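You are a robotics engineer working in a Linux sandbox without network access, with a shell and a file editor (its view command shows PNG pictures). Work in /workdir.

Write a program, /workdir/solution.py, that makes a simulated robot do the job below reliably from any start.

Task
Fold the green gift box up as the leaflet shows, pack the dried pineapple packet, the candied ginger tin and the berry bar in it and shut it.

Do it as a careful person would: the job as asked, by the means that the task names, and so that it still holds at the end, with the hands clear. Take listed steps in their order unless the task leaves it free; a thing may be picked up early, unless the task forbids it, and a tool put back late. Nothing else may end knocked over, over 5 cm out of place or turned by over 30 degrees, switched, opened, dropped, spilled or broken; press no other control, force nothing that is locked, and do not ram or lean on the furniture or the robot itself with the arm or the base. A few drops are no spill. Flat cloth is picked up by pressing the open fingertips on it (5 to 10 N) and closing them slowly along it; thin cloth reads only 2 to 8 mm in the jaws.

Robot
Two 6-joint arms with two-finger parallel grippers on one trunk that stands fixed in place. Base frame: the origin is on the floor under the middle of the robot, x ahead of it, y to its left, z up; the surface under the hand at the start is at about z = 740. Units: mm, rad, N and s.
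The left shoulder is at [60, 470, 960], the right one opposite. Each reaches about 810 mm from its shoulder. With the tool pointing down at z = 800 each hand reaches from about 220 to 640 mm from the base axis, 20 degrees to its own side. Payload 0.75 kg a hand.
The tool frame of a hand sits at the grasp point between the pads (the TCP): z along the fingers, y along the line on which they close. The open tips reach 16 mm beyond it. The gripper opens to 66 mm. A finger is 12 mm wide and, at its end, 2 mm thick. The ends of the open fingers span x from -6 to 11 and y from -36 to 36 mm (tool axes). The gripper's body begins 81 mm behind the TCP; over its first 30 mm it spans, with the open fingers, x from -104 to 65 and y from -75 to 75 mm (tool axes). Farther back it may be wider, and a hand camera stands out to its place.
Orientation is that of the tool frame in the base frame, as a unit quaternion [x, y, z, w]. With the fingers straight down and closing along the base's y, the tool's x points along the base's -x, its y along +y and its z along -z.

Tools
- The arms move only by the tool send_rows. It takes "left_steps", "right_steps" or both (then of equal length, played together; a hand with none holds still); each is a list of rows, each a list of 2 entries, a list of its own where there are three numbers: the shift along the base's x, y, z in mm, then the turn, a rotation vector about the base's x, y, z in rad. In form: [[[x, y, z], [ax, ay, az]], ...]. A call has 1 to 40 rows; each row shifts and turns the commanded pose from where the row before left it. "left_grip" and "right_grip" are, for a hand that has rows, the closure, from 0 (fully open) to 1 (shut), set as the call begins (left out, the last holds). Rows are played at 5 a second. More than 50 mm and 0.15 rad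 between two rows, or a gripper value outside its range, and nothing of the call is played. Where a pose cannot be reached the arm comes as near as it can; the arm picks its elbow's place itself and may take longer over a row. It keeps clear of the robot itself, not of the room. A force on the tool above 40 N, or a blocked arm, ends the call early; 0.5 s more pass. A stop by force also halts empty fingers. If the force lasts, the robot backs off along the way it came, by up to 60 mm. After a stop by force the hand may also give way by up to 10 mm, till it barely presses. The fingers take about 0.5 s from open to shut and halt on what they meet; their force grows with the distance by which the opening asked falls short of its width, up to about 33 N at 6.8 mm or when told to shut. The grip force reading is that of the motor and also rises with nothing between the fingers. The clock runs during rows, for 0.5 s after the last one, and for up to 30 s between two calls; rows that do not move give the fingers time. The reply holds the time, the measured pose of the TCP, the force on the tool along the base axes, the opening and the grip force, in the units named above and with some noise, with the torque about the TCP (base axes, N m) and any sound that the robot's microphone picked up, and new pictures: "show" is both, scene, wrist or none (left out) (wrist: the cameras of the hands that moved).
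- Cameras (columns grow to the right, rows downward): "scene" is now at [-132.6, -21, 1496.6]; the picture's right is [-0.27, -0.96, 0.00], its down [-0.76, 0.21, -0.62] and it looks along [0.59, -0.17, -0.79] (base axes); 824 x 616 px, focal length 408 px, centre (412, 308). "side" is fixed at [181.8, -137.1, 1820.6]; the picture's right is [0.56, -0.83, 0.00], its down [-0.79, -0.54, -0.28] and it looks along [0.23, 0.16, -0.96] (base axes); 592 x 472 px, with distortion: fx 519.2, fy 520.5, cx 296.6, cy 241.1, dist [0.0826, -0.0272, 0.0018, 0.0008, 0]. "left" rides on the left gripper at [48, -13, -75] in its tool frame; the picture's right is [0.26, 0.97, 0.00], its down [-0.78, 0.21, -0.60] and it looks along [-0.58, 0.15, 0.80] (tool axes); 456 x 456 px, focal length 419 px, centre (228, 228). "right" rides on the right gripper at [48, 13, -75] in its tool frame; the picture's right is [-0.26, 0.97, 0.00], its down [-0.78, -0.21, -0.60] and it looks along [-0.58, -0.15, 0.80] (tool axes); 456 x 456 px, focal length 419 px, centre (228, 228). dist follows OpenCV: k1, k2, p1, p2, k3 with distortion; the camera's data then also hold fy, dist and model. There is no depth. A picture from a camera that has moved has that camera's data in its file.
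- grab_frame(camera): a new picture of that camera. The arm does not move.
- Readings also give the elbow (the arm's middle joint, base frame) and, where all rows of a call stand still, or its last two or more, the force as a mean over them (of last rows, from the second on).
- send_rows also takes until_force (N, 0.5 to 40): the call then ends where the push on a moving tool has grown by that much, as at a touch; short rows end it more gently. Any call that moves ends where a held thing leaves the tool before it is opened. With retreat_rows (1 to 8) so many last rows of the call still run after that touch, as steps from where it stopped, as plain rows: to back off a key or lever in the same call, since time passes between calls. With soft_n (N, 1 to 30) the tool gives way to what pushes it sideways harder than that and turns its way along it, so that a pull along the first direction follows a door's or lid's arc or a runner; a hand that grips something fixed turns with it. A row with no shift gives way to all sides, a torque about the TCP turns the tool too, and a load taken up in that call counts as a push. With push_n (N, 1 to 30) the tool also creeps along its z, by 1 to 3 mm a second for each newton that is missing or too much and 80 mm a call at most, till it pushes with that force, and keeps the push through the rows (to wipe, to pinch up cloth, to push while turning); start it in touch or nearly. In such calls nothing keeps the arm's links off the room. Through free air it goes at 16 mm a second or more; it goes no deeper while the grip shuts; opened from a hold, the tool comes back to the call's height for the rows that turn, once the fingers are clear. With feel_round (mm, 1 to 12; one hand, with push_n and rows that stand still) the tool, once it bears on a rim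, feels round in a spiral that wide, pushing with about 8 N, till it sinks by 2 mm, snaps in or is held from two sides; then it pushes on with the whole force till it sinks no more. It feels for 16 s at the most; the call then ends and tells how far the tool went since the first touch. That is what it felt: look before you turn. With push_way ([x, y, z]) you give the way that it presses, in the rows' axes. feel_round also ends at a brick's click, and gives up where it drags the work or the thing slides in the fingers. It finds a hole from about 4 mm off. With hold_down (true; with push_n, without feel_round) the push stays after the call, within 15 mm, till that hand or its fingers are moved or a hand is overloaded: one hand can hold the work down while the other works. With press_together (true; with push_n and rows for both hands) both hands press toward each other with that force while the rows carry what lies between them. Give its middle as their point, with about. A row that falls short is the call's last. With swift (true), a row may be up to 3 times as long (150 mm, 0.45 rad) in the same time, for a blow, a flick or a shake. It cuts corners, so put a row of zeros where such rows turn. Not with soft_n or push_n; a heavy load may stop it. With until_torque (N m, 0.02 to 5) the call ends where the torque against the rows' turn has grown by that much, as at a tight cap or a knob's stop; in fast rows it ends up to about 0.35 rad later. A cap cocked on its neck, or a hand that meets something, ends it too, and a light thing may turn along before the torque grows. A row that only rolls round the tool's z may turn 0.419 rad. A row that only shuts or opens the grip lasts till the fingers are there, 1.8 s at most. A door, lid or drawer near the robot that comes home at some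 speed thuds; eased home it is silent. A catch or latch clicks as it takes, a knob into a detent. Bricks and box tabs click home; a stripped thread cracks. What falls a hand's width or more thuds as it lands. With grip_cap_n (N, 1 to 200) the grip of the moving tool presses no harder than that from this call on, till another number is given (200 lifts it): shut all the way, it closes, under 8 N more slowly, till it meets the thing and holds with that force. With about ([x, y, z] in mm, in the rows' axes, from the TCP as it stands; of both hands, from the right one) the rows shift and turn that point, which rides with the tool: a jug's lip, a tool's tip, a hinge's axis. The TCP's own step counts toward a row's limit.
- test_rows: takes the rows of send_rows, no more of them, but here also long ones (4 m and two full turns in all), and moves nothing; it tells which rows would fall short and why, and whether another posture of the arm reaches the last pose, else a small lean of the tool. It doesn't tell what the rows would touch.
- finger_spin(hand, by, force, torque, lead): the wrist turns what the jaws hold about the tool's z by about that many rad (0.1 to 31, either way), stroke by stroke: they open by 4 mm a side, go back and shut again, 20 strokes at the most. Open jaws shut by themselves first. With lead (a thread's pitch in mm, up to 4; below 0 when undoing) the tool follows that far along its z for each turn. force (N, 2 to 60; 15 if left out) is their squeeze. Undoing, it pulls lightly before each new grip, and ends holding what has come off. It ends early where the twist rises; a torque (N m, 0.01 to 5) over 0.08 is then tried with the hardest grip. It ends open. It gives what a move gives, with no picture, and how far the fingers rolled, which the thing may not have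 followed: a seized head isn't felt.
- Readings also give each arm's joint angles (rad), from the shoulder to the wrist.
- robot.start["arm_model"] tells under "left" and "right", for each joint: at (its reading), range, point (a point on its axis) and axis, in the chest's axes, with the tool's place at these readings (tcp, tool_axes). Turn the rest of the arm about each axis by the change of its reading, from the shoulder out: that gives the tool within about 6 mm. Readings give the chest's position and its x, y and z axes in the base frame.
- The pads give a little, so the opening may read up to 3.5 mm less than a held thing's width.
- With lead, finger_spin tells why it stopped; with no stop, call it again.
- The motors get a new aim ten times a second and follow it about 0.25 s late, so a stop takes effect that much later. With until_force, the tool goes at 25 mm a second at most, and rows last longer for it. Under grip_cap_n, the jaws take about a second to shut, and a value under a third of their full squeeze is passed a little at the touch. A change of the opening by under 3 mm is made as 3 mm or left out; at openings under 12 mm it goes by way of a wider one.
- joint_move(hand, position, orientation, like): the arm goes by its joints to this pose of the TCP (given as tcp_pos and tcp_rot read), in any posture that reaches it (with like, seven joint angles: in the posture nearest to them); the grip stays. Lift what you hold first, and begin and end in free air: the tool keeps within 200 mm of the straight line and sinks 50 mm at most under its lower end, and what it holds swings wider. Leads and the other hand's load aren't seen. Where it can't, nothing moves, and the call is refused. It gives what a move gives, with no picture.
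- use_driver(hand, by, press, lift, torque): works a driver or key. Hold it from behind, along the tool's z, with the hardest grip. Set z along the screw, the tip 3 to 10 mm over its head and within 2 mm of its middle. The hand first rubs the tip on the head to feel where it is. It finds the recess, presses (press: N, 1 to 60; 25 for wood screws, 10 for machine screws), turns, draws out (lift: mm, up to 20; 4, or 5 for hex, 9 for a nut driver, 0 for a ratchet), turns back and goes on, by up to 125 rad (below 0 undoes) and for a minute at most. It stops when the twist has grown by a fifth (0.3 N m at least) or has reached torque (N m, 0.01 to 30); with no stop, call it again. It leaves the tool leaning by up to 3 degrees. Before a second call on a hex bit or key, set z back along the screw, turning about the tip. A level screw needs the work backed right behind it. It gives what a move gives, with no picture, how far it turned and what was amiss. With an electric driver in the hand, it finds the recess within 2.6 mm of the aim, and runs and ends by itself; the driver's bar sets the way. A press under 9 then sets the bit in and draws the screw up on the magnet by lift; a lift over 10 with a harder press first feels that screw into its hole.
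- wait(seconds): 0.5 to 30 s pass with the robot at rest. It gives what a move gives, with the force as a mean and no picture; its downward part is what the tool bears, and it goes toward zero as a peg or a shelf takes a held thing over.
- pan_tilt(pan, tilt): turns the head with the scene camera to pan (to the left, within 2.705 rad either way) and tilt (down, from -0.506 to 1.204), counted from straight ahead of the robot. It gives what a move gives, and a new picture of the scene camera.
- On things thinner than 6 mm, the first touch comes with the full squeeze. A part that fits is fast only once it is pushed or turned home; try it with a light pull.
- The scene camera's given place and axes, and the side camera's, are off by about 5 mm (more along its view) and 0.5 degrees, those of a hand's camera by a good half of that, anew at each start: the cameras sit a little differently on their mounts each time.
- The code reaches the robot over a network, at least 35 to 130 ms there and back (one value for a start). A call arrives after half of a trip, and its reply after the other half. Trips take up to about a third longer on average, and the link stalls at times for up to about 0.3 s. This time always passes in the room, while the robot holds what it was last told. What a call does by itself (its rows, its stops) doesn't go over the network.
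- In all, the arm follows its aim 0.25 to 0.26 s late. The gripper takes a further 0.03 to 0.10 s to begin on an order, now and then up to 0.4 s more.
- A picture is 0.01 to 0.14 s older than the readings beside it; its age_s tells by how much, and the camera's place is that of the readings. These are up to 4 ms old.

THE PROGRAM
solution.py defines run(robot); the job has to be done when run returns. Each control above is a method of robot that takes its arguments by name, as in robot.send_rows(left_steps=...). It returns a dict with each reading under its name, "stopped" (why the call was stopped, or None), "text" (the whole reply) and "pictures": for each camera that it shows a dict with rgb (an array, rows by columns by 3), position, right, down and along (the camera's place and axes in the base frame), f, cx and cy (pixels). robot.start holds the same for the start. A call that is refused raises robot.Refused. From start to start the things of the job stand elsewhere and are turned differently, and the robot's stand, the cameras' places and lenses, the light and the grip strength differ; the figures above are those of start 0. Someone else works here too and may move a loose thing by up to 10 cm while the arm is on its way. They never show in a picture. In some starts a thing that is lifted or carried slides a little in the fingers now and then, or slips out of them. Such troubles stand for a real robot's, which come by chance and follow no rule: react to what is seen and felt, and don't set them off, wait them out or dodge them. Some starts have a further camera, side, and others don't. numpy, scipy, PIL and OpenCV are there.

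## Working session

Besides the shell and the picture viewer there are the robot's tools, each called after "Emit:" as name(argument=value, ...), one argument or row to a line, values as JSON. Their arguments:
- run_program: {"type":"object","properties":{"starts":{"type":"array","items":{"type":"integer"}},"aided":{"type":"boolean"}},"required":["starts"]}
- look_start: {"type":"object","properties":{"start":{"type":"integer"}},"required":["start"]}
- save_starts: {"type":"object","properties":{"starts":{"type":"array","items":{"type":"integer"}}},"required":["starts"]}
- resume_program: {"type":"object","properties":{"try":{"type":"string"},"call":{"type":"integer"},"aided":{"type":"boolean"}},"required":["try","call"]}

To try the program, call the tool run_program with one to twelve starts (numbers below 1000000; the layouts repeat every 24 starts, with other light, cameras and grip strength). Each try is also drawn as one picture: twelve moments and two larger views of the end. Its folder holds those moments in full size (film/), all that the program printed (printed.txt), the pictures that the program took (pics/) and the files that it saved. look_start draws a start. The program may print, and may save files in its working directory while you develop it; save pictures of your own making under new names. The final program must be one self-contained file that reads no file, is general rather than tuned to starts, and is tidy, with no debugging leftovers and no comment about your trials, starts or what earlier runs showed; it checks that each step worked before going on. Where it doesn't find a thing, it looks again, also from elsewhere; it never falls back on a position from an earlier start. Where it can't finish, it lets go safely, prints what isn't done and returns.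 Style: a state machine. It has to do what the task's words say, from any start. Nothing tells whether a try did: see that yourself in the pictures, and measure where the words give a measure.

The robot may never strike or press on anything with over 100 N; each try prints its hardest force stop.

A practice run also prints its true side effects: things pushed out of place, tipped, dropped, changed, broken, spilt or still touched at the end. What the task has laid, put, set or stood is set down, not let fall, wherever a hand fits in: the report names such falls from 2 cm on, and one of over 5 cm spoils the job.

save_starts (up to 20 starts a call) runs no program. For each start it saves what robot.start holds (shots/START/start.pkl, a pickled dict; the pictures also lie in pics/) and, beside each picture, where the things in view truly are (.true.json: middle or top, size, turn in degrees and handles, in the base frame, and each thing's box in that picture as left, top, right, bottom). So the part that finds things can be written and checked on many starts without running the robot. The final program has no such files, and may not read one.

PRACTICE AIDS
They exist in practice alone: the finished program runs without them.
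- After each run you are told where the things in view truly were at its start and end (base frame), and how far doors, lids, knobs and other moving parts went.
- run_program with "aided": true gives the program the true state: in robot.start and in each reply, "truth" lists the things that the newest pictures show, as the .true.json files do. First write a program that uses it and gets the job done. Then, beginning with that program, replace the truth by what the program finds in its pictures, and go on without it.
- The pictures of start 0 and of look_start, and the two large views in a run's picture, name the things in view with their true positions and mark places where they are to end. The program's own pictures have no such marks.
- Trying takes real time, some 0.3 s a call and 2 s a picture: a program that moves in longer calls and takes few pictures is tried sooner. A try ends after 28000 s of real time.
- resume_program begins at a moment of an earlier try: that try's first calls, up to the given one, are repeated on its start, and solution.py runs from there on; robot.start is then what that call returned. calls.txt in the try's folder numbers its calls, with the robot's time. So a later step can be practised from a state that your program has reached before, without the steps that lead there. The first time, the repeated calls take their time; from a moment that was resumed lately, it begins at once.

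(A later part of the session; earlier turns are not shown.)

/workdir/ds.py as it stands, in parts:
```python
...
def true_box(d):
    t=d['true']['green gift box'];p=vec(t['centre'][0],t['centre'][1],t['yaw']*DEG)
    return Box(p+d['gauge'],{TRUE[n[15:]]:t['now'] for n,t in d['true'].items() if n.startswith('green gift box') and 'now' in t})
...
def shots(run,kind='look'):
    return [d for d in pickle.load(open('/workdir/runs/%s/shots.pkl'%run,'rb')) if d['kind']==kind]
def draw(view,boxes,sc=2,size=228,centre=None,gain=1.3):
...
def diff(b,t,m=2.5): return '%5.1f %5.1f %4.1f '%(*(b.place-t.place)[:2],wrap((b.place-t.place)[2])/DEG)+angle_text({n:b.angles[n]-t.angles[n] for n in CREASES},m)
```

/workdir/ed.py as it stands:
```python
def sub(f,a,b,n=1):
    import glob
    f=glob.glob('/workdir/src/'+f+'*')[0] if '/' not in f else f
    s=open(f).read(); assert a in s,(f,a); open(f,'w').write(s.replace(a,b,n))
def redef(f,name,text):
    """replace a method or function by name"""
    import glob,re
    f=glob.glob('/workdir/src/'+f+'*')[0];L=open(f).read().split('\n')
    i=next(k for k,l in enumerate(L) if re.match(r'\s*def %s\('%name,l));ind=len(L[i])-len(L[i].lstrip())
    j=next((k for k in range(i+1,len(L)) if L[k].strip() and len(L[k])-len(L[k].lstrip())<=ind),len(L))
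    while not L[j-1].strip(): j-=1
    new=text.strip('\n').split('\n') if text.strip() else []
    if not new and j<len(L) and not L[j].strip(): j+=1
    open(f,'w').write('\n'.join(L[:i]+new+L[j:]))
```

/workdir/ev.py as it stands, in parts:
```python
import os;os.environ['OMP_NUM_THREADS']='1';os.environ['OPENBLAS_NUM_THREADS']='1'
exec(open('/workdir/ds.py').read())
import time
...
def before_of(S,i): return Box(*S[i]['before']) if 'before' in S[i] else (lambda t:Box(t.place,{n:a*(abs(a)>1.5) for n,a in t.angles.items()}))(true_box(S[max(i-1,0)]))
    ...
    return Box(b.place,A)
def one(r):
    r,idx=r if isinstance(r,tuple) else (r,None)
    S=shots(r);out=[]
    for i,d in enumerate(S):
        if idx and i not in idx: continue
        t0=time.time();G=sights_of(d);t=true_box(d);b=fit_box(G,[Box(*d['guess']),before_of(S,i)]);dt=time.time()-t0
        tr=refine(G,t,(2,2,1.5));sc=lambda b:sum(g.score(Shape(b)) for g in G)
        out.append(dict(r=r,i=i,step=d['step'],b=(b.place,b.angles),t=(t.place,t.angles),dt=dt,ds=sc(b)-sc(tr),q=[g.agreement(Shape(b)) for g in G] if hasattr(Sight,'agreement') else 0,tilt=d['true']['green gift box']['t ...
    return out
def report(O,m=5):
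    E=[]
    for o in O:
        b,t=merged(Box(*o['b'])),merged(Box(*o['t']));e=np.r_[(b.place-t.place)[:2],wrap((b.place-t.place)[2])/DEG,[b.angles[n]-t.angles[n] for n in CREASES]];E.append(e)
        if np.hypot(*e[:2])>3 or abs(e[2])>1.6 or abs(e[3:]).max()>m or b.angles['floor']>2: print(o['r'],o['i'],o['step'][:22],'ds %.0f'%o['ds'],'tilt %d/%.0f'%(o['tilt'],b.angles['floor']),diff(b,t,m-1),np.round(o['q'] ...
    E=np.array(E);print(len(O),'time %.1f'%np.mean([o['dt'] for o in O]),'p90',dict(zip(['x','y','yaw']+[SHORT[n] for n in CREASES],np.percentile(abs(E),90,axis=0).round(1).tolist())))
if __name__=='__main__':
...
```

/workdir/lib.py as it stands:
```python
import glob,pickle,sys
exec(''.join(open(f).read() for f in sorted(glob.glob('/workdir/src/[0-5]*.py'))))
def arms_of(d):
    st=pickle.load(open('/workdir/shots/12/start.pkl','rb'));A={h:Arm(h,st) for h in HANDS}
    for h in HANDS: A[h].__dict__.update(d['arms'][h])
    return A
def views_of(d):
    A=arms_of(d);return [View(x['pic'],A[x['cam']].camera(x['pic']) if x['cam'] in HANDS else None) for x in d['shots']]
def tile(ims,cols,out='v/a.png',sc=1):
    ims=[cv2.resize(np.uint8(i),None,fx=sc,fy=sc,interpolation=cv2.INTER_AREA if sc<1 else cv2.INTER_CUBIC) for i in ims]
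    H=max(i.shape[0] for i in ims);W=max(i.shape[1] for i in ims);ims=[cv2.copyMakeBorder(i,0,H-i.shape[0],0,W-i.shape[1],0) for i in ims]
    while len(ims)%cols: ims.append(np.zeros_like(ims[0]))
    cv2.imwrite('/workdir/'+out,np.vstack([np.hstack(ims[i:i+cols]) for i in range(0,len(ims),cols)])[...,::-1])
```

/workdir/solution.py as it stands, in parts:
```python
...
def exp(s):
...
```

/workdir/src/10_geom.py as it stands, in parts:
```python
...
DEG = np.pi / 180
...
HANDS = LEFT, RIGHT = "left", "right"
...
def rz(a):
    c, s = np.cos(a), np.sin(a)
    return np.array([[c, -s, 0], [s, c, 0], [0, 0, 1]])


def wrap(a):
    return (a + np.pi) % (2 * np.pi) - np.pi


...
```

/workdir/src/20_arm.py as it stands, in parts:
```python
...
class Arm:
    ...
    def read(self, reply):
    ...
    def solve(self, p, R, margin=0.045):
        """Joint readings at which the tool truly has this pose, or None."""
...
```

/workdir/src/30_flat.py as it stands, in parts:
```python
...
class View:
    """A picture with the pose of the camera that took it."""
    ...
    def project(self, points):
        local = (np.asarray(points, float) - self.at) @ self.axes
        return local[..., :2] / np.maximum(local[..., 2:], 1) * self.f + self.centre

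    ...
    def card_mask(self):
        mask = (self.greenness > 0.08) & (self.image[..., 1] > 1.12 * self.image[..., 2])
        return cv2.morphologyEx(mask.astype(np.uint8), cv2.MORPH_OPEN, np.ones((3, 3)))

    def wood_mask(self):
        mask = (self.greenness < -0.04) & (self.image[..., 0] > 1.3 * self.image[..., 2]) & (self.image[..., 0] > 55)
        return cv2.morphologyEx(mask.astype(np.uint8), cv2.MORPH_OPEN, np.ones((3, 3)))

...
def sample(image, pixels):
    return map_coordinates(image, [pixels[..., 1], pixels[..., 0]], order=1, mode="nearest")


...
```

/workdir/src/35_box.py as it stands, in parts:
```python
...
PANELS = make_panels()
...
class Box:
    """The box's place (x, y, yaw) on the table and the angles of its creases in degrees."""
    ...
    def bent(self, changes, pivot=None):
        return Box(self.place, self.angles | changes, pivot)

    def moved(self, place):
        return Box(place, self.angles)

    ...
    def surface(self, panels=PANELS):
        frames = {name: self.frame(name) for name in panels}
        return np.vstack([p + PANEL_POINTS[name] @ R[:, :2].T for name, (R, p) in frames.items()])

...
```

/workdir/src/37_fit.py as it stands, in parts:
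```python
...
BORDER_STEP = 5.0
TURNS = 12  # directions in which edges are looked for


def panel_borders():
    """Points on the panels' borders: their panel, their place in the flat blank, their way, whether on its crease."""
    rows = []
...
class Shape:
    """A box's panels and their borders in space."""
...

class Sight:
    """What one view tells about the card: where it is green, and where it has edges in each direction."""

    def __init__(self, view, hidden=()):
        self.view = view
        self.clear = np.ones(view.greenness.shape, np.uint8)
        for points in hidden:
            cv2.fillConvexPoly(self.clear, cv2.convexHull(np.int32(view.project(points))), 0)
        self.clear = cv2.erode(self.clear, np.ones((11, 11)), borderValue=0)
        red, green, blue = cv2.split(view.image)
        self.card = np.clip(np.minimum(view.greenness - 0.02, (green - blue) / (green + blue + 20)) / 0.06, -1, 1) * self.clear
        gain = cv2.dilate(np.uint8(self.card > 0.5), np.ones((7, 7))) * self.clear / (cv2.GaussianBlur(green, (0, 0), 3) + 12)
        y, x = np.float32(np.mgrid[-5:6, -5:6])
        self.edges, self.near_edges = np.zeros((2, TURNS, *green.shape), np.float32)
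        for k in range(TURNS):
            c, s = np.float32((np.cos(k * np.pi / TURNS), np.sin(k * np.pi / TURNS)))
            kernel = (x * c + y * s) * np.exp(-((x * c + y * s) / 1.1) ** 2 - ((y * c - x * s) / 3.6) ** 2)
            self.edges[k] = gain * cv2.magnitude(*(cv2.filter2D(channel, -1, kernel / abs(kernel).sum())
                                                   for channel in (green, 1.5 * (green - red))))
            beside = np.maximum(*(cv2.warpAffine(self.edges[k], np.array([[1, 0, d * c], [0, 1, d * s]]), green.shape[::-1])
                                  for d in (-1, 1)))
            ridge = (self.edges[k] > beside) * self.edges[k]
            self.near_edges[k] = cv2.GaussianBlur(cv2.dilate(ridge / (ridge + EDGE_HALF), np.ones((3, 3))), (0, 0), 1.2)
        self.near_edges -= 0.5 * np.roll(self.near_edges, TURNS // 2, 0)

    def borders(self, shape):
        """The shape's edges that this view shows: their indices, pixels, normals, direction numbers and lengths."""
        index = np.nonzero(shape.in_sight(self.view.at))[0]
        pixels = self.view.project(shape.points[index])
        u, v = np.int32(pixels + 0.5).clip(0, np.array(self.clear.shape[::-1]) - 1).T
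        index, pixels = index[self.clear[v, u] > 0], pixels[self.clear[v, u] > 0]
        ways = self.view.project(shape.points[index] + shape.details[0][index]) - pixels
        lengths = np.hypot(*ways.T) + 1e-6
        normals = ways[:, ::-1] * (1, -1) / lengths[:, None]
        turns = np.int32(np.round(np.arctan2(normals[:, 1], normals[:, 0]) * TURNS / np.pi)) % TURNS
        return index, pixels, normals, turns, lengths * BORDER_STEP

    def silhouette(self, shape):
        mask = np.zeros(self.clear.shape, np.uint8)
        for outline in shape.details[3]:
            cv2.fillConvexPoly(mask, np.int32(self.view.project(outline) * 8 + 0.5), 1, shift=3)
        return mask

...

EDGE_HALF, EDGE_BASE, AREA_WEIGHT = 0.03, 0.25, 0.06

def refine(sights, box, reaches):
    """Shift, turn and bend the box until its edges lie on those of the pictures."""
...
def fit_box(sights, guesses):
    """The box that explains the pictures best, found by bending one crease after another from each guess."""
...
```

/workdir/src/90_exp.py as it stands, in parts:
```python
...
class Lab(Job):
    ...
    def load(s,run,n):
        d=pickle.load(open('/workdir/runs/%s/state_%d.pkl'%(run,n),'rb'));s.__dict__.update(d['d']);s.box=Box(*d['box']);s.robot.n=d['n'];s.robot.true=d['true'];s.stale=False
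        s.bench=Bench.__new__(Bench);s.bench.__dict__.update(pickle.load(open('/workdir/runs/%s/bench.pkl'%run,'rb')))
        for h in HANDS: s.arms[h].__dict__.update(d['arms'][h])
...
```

View /workdir/v/a.png

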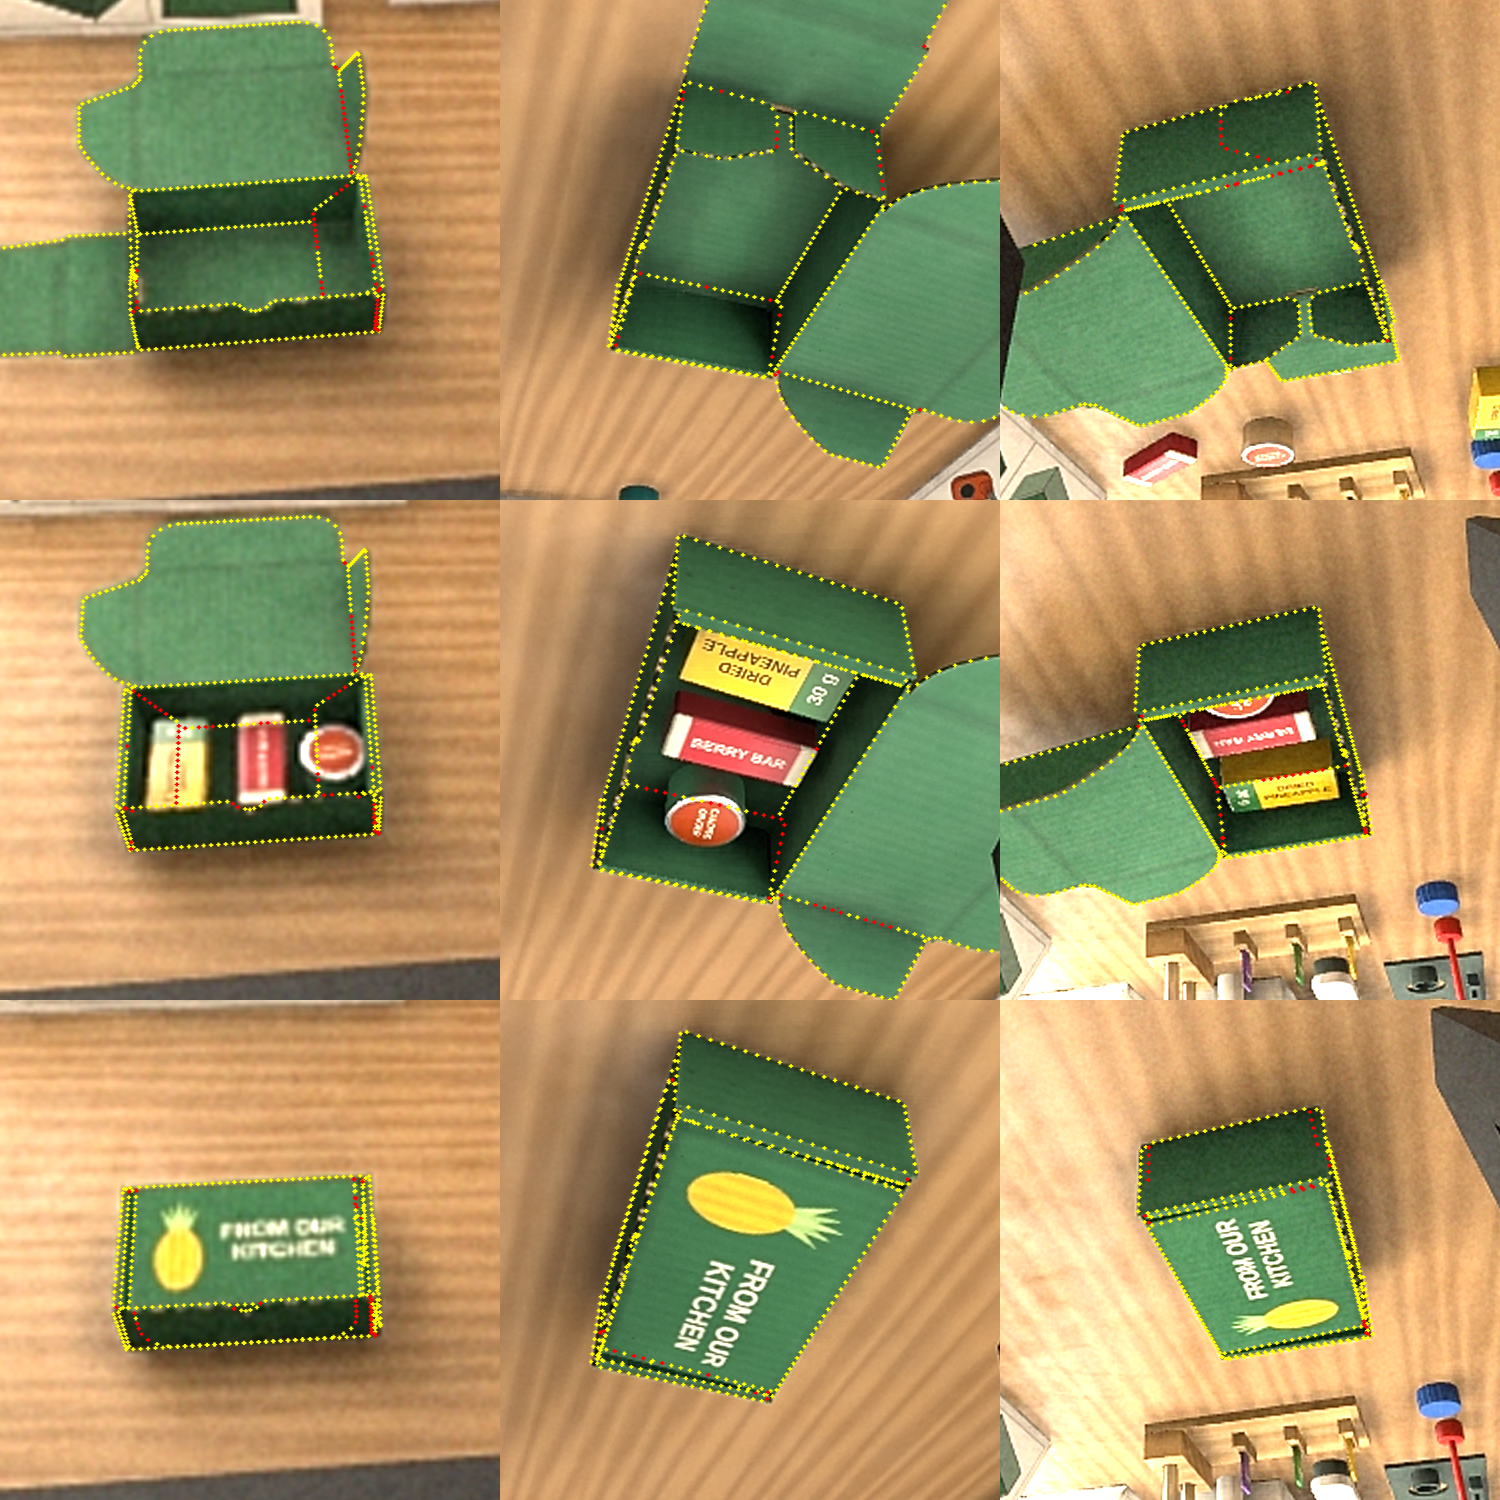

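```bash
cd /workdir && python3 - <<'E'
exec(open('/workdir/ed.py').read())
sub('37','''            ridge = (self.edges[k] > beside) * self.edges[k]
            self.near_edges[k] = cv2.GaussianBlur(cv2.dilate(ridge / (ridge + EDGE_HALF), np.ones((3, 3))), (0, 0), 1.2)''',
'''            ridge = (self.edges[k] > beside) * self.edges[k] ** 2
            self.near_edges[k] = cv2.GaussianBlur(cv2.dilate(ridge / (ridge + EDGE_HALF ** 2), np.ones((3, 3))), (0, 0), 1.2)''')
sub('37','(0, 0), 3) + 12)','(0, 0), 3) + 20)')
sub('37','''        return index, pixels, normals, turns, lengths * BORDER_STEP
''','''        return index, pixels, normals, turns, lengths * BORDER_STEP / crowding(pixels, normals, lengths * BORDER_STEP)
''')
sub('37','''class Sight:''','''def crowding(pixels, normals, lengths):
    """For each piece of an edge in a picture, how many edges run along it there, its own included."""
    a, b = cKDTree(pixels).query_pairs(7, output_type="ndarray").T
    apart = pixels[a] - pixels[b]
    across, along = abs((apart * normals[a]).sum(1)), abs(apart[:, 0] * normals[a, 1] - apart[:, 1] * normals[a, 0])
    shared = ((lengths[a] + lengths[b]) / 2 - along).clip(0, np.minimum(lengths[a], lengths[b]))
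    shared *= (2 - across / 2).clip(0, 1) * (abs((normals[a] * normals[b]).sum(1)) > 0.93)
    return 1 + (np.bincount(a, shared, len(pixels)) + np.bincount(b, shared, len(pixels))) / lengths


class Sight:''')
E
time python3 ev.py 078_start5 076_start12
```

```text
078_start5 16 pack pineapple packet ds -34 tilt 0/0  -0.2   0.1  0.2 lI=5 0
078_start5 17 pack ginger tin ds -20 tilt 0/-0  -0.1   0.2  0.1 lI=6 0
078_start5 18 draw_nearer berry bar ds -21 tilt 0/0   0.0   0.3  0.1 lI=8 0
078_start5 20 shift_by_wall lid ds 35 tilt 0/-0   1.3   0.8 -0.6 Tk=4 lI=-19 rI=-11 0
078_start5 21 raise_lid  ds 51 tilt 0/-0   1.1   0.8 -0.5 lI=-75 0
078_start5 22 fold_wing right ds 24 tilt 0/-0   0.8   0.6  0.1 lI=-17 0
078_start5 23 fold_wing left ds 35 tilt 0/-0   0.9   1.6 -0.0 lI=-19 0
078_start5 24 fold_tuck  ds 16 tilt 0/-0   1.1   0.9 -0.1 lI=-19 0
078_start5 25 shut_lid  ds 18 tilt 0/-0   0.5   0.9 -0.3 lI=-19 rI=4 0
078_start5 26 shut_lid  ds 3 tilt 0/-0   0.9   1.1 -0.7 lI=-17 rI=-26 0
076_start12 5 raise_back  ds -9 tilt 0/0  -0.3  -0.6  0.2 Tk=6 0
076_start12 20 pack pineapple packet ds -25 tilt 0/0  -0.8  -0.4  1.2 lI=8 0
076_start12 22 free_hands  ds -24 tilt 0/-0  -0.8  -0.2  1.1 lI=7 0
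076_start12 24 shift_by_wall lid ds 36 tilt 0/-0   0.7  -0.5  0.5 lI=-6 rI=-62 0
076_start12 25 raise_lid  ds 13 tilt 0/-0   0.8   0.2 -0.0 lI=-16 0
076_start12 26 fold_wing right ds 23 tilt 0/-0   0.1   0.1  0.2 lI=-6 rI=-21 0
076_start12 27 fold_wing left ds -9 tilt 0/-0   0.3   0.3  0.1 lI=-8 0
076_start12 28 fold_tuck  ds 18 tilt 0/0   0.7   0.8  0.2 lI=-24 0
076_start12 29 shut_lid  ds 19 tilt 0/-0   0.3   0.3  0.0 lI=-7 rI=-7 0
076_start12 30 shut_lid  ds -1 tilt 0/-0   1.2   1.1  0.8 Tk=-4 lI=-11 0
58 time 3.2 p90 {'x': 0.9, 'y': 1.1, 'yaw': 0.9, 'F': 1.9, 'B': 1.8, 'Lid': 2.0, 'Tk': 3.6, 'lFE': 1.2, 'lBE': 1.4, 'lW': 1.6, 'lO': 2.6, 'lT': 0.0, 'lI': 17.5, 'rFE': 1.2, 'rBE': 0.9, 'rW': 3.0, 'rO': 1.9, 'rT': 0.0, 'rI': 4.0}
real	1m40.442s
user	3m6.772s
sys	0m2.682s
```

```bash
cd /workdir && python3 - <<'E'
exec(open('/workdir/ed.py').read())
s=open('src/37_fit.py').read()
a=s.index('EDGE_HALF, EDGE_BASE, AREA_WEIGHT =')
s=s[:a].rstrip()+'''

    def agreement(self, shape):
        """The share of the shape's silhouette that runs along a border of the green."""
        mask, kernel = self.silhouette(shape), np.ones((7, 7), np.uint8)
        inside, outside = cv2.erode(mask, kernel), cv2.dilate(mask, kernel)
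        rings = [self.card[(cv2.dilate(inside, None) > inside) & (self.clear > 0)],
                 -self.card[(cv2.erode(outside, None) < outside) & (self.clear > 0)]]
        return min(np.mean(ring > 0) if len(ring) else 0 for ring in rings)


def ways_to_bend(box, name):
    """The changes of crease angles that are tried for one panel."""
    angles, part = box.angles, name.split()[-1]
    low, high, step = {"floor": (0, 30, 3), "front": (0, 120, 3), "back": (0, 111, 3), "lid": (-100, 96, 2),
                       "tuck": (-30, 125, 5), "wing": (-10, 125, 4), "ear": (-20, 125, 5), "outer": (0, 96, 2),
                       "top": (0, 0, 1), "inner": (0, 91, 3)}[part]
    for angle in range(low, high, step):
        if part == "floor":  # with its back wall bent only a little, the box may tip onto it
            if angles["back"] < 40:
                yield {name: angle, "back": angles["back"] + angle - angles[name]}
        elif part == "inner":
            yield {name: angle, PANELS[name][0]: angle}
        elif part != "ear" or angles[name.split()[0] + " outer"] < 70:
            yield {name: angle}
        if part == "back":
            yield {name: angle, "lid": angles["lid"] + angles[name] - angle}


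class BoxFinder:
    """Fits the box to several views. The fixed creases keep the angles of the guesses."""

    def __init__(self, sights, guesses, fixed):
        self.sights, self.guesses = sights, guesses
        self.free = [name for name in PANELS if name not in fixed]

    def score(self, box):
        surprises = sum(all(abs(box.angles[name] - guess.angles[name]) > 10 for guess in self.guesses) for name in PANELS)
        shape = Shape(box)
        return sum(sight.score(shape) for sight in self.sights) - 6 * surprises

    def slid(self, box, shift, turn):
        """The box at the place, within a shift and a turn of its own, where it covers the most green."""
        middle = np.r_[box.place[:2], 0]
        points = (box.surface()[::16] - middle) @ rz(box.place[2])
        shifts = np.mgrid[-shift:shift + 1:12, -shift:shift + 1:12, :1].reshape(3, -1).T + middle
        cards, best = [cv2.GaussianBlur(sight.card, (0, 0), 3) for sight in self.sights], (-np.inf, None)
        for yaw in box.place[2] + np.arange(-turn, turn + 1, 8) * DEG:
            pixels = (np.float32(sight.view.project(shifts[:, None] + points @ rz(yaw).T)) for sight in self.sights)
            scores = sum(cv2.remap(card, own, None, cv2.INTER_NEAREST).sum(1) for card, own in zip(cards, pixels))
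            if scores.max() > best[0]:
                best = scores.max(), np.r_[shifts[scores.argmax(), :2], wrap(yaw)]
        return box.moved(best[1])

    def refined(self, box, reaches):
        """The box shifted, turned and bent until its edges lie on those of the pictures."""
        def shape_at(values):
            return Shape(Box(values[:3] * (1, 1, DEG), box.angles | dict(zip(self.free, values[3:]))))

        first = values = np.r_[box.place / (1, 1, DEG), [box.angles[name] for name in self.free]]
        size = np.r_[30, 30, 15, [1e-3 if name == "floor" and box.angles[name] < 2 else 4 for name in self.free]]
        for reach in reaches:
            shape = shape_at(values)
            nudged = np.array([shape_at(values + step).points for step in 0.1 * np.eye(len(values))])
            slopes, misses, weights = map(np.concatenate, zip(*[sight.matches(shape, nudged, reach) for sight in self.sights]))
            slopes, step = slopes / 0.1, np.zeros(len(values))
            for _ in range(4):
                weight = weights / (1 + (2 * (misses - slopes @ step) / reach) ** 2) / reach
                step = np.linalg.solve(slopes.T * weight @ slopes + np.diag(size ** -2.0),
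                                       slopes.T * weight @ misses + (first - values) / size ** 2)
            values = values + step
        return shape_at(values).box

    def find(self, shift, turn):
        """The box that explains the views best, within a shift and a turn of the guesses."""
        starts = self.guesses + [self.slid(guess, shift, turn) for guess in self.guesses]
        box = max((self.refined(start, (8, 6, 4, 3, 2)) for start in starts), key=self.score)
        best = self.score(box)
        for _ in range(4):
            before = best
            for name in self.free:
                other = max(map(box.bent, ways_to_bend(box, name)), key=self.score, default=box)
                if abs(other.angles[name] - box.angles[name]) > 3:
                    other = self.refined(other, (4, 3, 2))
                    if self.score(other) > best + 1:
                        box, best = other, self.score(other)
            if best < before + 30:
                break
        return self.refined(box, (2, 1.5, 1.5))
'''
s=s.replace('''TURNS = 12  # directions in which edges are looked for
''','''TURNS = 12        # directions in which edges are looked for
EDGE_HALF = 0.03  # contrast at which an edge counts half
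EDGE_BASE = 0.25  # an edge of the box that counts less than this speaks against it
AREA_WEIGHT = 0.06
''')
open('src/37_fit.py','w').write(s)
redef('37','matches','''
    def matches(self, shape, nudged, reach):
        """For the shape's edges in view: how they move with each nudge, how far off the picture's edges lie, and weights."""
        index, pixels, normals, turns, lengths = self.borders(shape)
        shifts = np.linspace(-2, 2, 41) * reach
        at = pixels[:, None] + normals[:, None] * shifts[:, None] + np.outer(turns, (0, len(self.clear)))[:, None]
        strength = sample(self.edges.reshape(-1, self.clear.shape[1]), at)
        peaks = np.pad((strength[:, 1:-1] >= strength[:, 2:]) & (strength[:, 1:-1] >= strength[:, :-2]), ((0, 0), (1, 1)))
        worth = peaks * strength / (strength + 2 * EDGE_HALF) * np.exp(-0.5 * (shifts / reach) ** 2)
        slopes = ((self.view.project(nudged[:, index]) - pixels) * normals).sum(2).T
        return slopes, shifts[worth.argmax(1)], lengths / 5 * worth.max(1) ** 2
''')
sub('/workdir/ev.py','''b=fit_box(G,[Box(*d['guess']),before_of(S,i)]);dt=time.time()-t0
        tr=refine(G,t,(2,2,1.5));sc=lambda b:sum(g.score(Shape(b)) for g in G)''','''fixed={h+' '+p:90 for h in HANDS for p in ('top','inner','front ear','back ear') if t.angles[h+' outer']>85 and t.angles[h+' top']+t.angles[h+' inner']>170 and (LOCKNOW or 'fold_side '+h not in d['step'])}
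        F=BoxFinder(G,[Box(*d['guess']).bent(fixed),before_of(S,i).bent(fixed)],fixed);b=F.find(84,24);dt=time.time()-t0
        tr=F.refined(t.bent(fixed),(2,2,1.5));sc=lambda b:sum(g.score(Shape(b)) for g in G)''')
sub('/workdir/ev.py','def one(r)','LOCKNOW=False\ndef one(r)')
sub('/workdir/ev.py',"if np.hypot(*e[:2])>3 or","if min(o['q'])<0.8 or np.hypot(*e[:2])>3 or")
sub('/workdir/ev.py',"    E=np.array(E);","    print('q pct',np.percentile([o['q'] for o in O],(1,5,50),axis=0).round(2).tolist());E=np.array(E);")
E
time python3 ev.py 078_start5 076_start12 079_start0 079_start9 079_start3 079_start18 076_start9 076_start2 078_start22 078_start9 073_start12 073_start7 083_start0
```

```text
076_start12 17 fold_side left ds -11 tilt 0/-0  -0.0  -1.1  0.5 lFE=-5 [0.96 0.99 0.98]
076_start12 30 shut_lid  ds 1 tilt 0/-0   1.3   1.1  0.8 Tk=-4 rW=5 [1.   0.98 0.9 ]
079_start0 16 free_hands  ds -907 tilt 25/0   6.4 180.3 -41.7 F=-16 B=13 Lid=116 lBE=28 lO=92 lI=82 rFE=-66 rBE=-109 rW=-66 rO=-76 rI=-76 [0.5  0.52 0.63]
079_start9 12 fold_side right ds -7 tilt 0/-0  -0.8  -0.8  0.6 rFE=-5 [0.99 0.96 0.98]
079_start3 15 fold_side right ds -22 tilt 0/-0  -0.5  -0.2  0.1 lFE=-5 rFE=-5 rBE=-5 rI=-4 [1.   0.98 0.94]
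079_start3 29 shut_lid  ds 9 tilt 0/-0  -0.4   1.4  0.5 rW=5 [1.   0.98 0.89]
076_start9 5 raise_back  ds 991 tilt 8/0  -0.1   0.3 -0.3 F=15 B=-8 lFE=5 rI=4 [0.96 0.84 0.76]
076_start9 6 drag_blank  ds 1101 tilt 9/0  -0.7  -0.1  0.2 F=13 B=-9 lFE=14 lI=4 rFE=9 [0.85 0.85 0.91]
076_start9 7 raise_back  ds 1871 tilt 12/12  -1.2  -0.0  0.4  [1.   1.   0.99]
076_start9 8 drag_blank  ds 1179 tilt 10/0  -1.6  -0.3  0.3 F=15 B=-10 lFE=15 rFE=10 [0.82 0.85 0.9 ]
076_start9 9 raise_back  ds 2093 tilt 14/13  -1.2   0.0 -0.0  [1.   1.   0.99]
076_start9 10 drag_blank  ds 1228 tilt 10/0  -0.8  -0.8 -0.3 F=15 B=-11 lFE=11 lI=5 rFE=10 [0.8  0.83 0.88]
076_start9 11 raise_back  ds 1565 tilt 9/8  -0.3   0.2 -0.2  [1. 1. 1.]
076_start9 12 drag_blank  ds 327 tilt 6/0  -0.6  -0.3 -0.4 F=6 B=-6 lFE=11 rFE=11 [0.96 0.92 0.93]
076_start9 13 drag_blank  ds 200 tilt 6/0  -0.4  -0.3 -0.1 F=8 B=-6 lFE=9 lI=4 rFE=9 [0.98 0.94 0.96]
076_start9 14 raise_back  ds 1709 tilt 11/10  -1.1  -0.1  0.0  [1. 1. 1.]
076_start9 15 drag_blank  ds 1128 tilt 9/0  -1.3   0.8 -0.2 F=12 B=-10 lFE=8 lI=5 rFE=12 [0.89 0.89 0.88]
076_start9 16 drag_blank  ds 1109 tilt 9/0  -1.5   0.1  0.3 F=14 B=-10 lFE=7 rFE=10 [0.95 0.89 0.88]
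076_start9 17 drag_blank  ds 1111 tilt 8/0  -0.8  -0.2  0.3 F=14 B=-9 lFE=13 lI=4 rFE=8 [0.97 0.93 0.92]
076_start2 4 raise_back  ds 2660 tilt 18/18  -2.3  -0.5  0.3  [1. 1. 1.]
078_start22 6 raise_front  ds -1 tilt 0/0  -1.0  -0.4 -0.2 rI=-6 [1.   0.96 1.  ]
078_start9 12 fold_side right ds 11 tilt 0/-0   0.6   0.3 -0.1 lI=-6 [1.   0.95 0.87]
073_start12 6 raise_back  ds 994 tilt 11/0  -0.8  -0.5 -0.5 F=18 B=-13 lFE=14 lI=5 rFE=6 [0.92 0.84 0.84]
073_start7 4 raise_back  ds -5 tilt 0/0  -0.1  -0.0 -0.5 Tk=9 [0.97 0.99 1.  ]
083_start0 1 fold_side right ds -11 tilt 0/-0  -0.4  -0.0 -0.1 Tk=5 [1.   0.98 0.94]
q pct [[0.84, 0.84, 0.81], [0.97, 0.89, 0.88], [1.0, 0.99, 0.98]]
274 time 2.7 p90 {'x': 1.1, 'y': 1.0, 'yaw': 0.8, 'F': 1.8, 'B': 1.6, 'Lid': 1.3, 'Tk': 3.5, 'lFE': 2.7, 'lBE': 1.8, 'lW': 1.5, 'lO': 2.0, 'lT': 0.0, 'lI': 3.4, 'rFE': 1.5, 'rBE': 1.5, 'rW': 1.5, 'rO': 2.1, 'rT': 0.0, 'rI': 2.8}
real	6m22.079s
user	12m13.361s
sys	0m7.952s
```

```bash
cd /workdir && python3 - <<'E'
exec(open('/workdir/ed.py').read())
sub('37','''                yield {name: angle, "back": angles["back"] + angle - angles[name]}''','''                yield {name: angle, "back": angles["back"] + angle - angles[name], "front": angles["front"] - angle + angles[name]}''')
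exec(open('/workdir/ds.py').read())
def ch(now,then): return [int(cv2.erode(a.card_mask()&b.wood_mask(),np.ones((5,5))).sum()) for a,b in ((now,then),(then,now))]
N=[];P=[]
for r in '078_start5 076_start12 079_start0 079_start9 079_start3 079_start18 076_start9 078_start22'.split():
    S=pickle.load(open('runs/%s/shots.pkl'%r,'rb'));last=None
    for d in S:
        v=View(d['pics']['scene'])
        if last is not None:
            c=ch(v,last[0]);t=true_box(d);m=np.linalg.norm((t.place-last[1].place)[:2])
            if d['kind']=='confirm':
                N.append(min(c))
                if min(c)>5 or max(c)>60: print(r,d['step'],c,diff(t,last[1],4))
            elif 'shift' in d['step'] or 'drag' in d['step']: P.append((round(m),round(wrap((t.place-last[1].place)[2])/DEG),c))
        if d['kind']=='look': last=v,true_box(d)
print(len(N),max(N));print(sorted(P))
E
python3 ev.py 076_start9:5,6,8,12,15 073_start12:6
```

```text
078_start5 pack ginger tin [0, 67]   0.0   0.0  0.0 
076_start12 pack pineapple packet [0, 77]   0.0   0.0  0.0 
079_start9 pack pineapple packet [0, 246]   0.0   0.0  0.0 
079_start9 pack ginger tin [0, 143]   0.0   0.0  0.0 
079_start3 pack pineapple packet [0, 95]   0.0   0.0  0.0 
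079_start18 pack pineapple packet [0, 175]   0.0   0.0  0.0 
079_start18 pack ginger tin [0, 90]   0.0   0.0  0.0 
076_start9 raise_back  [77, 0]  -1.0   0.0  0.0 
076_start9 raise_back  [197, 0]  -2.0   0.0  0.0 
076_start9 raise_back  [206, 0]  -1.0   0.0  0.0 
255 0
[(8, 8, [161, 129]), (9, 7, [181, 164]), (10, 0, [0, 0]), (10, 1, [0, 0]), (10, 1, [0, 0]), (10, 1, [0, 0]), (12, 4, [1, 15]), (14, 1, [4, 3]), (18, 3, [99, 72]), (18, 8, [68, 87]), (29, 6, [740, 776]), (31, 1, [512, 757]), (34, -66, [711, 948]), (34, 60, [1774, 1780]), (35, 1, [660, 1048]), (36, -60, [900, 1163]), (37, -61, [928, 1257]), (37, 61, [1853, 1800]), (39, -60, [366, 491]), (42, 61, [1077, 1217]), (43, -61, [523, 815]), (44, 4, [612, 691]), (45, 3, [1145, 1371]), (55, 1, [1352, 1552]), (56, -1, [1000, 949]), (56, 4, [1660, 2348]), (60, 1, [1538, 1674]), (60, 2, [596, 755]), (62, 0, [1419, 1615]), (78, -26, [1755, 1220]), (292, -64, [7197, 6947])]
076_start9 5 raise_back  ds 1519 tilt 8/7  -0.1   0.5 -0.3  [1. 1. 1.]
076_start9 6 drag_blank  ds 1656 tilt 9/8  -0.6  -0.0  0.2  [1. 1. 1.]
076_start9 8 drag_blank  ds 1766 tilt 10/10  -1.4  -0.0  0.2  [1.   1.   0.99]
076_start9 12 drag_blank  ds 327 tilt 6/0  -0.6  -0.3 -0.4 F=6 B=-6 lFE=11 rFE=11 [0.96 0.92 0.93]
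076_start9 15 drag_blank  ds 1621 tilt 9/8  -1.1   0.8 -0.2 lI=5 rFE=4 [1. 1. 1.]
073_start12 6 raise_back  ds 1710 tilt 11/11  -0.8  -0.4 -0.5  [1. 1. 1.]
q pct [[0.97, 0.92, 0.94], [0.97, 0.94, 0.95], [1.0, 1.0, 1.0]]
6 time 4.8 p90 {'x': 1.2, 'y': 0.6, 'yaw': 0.5, 'F': 3.8, 'B': 4.7, 'Lid': 2.1, 'Tk': 2.2, 'lFE': 7.2, 'lBE': 1.7, 'lW': 2.0, 'lO': 0.8, 'lT': 0.0, 'lI': 3.4, 'rFE': 7.7, 'rBE': 2.2, 'rW': 1.6, 'rO': 2.2, 'rT': 0.0, 'rI': 2.8}
```

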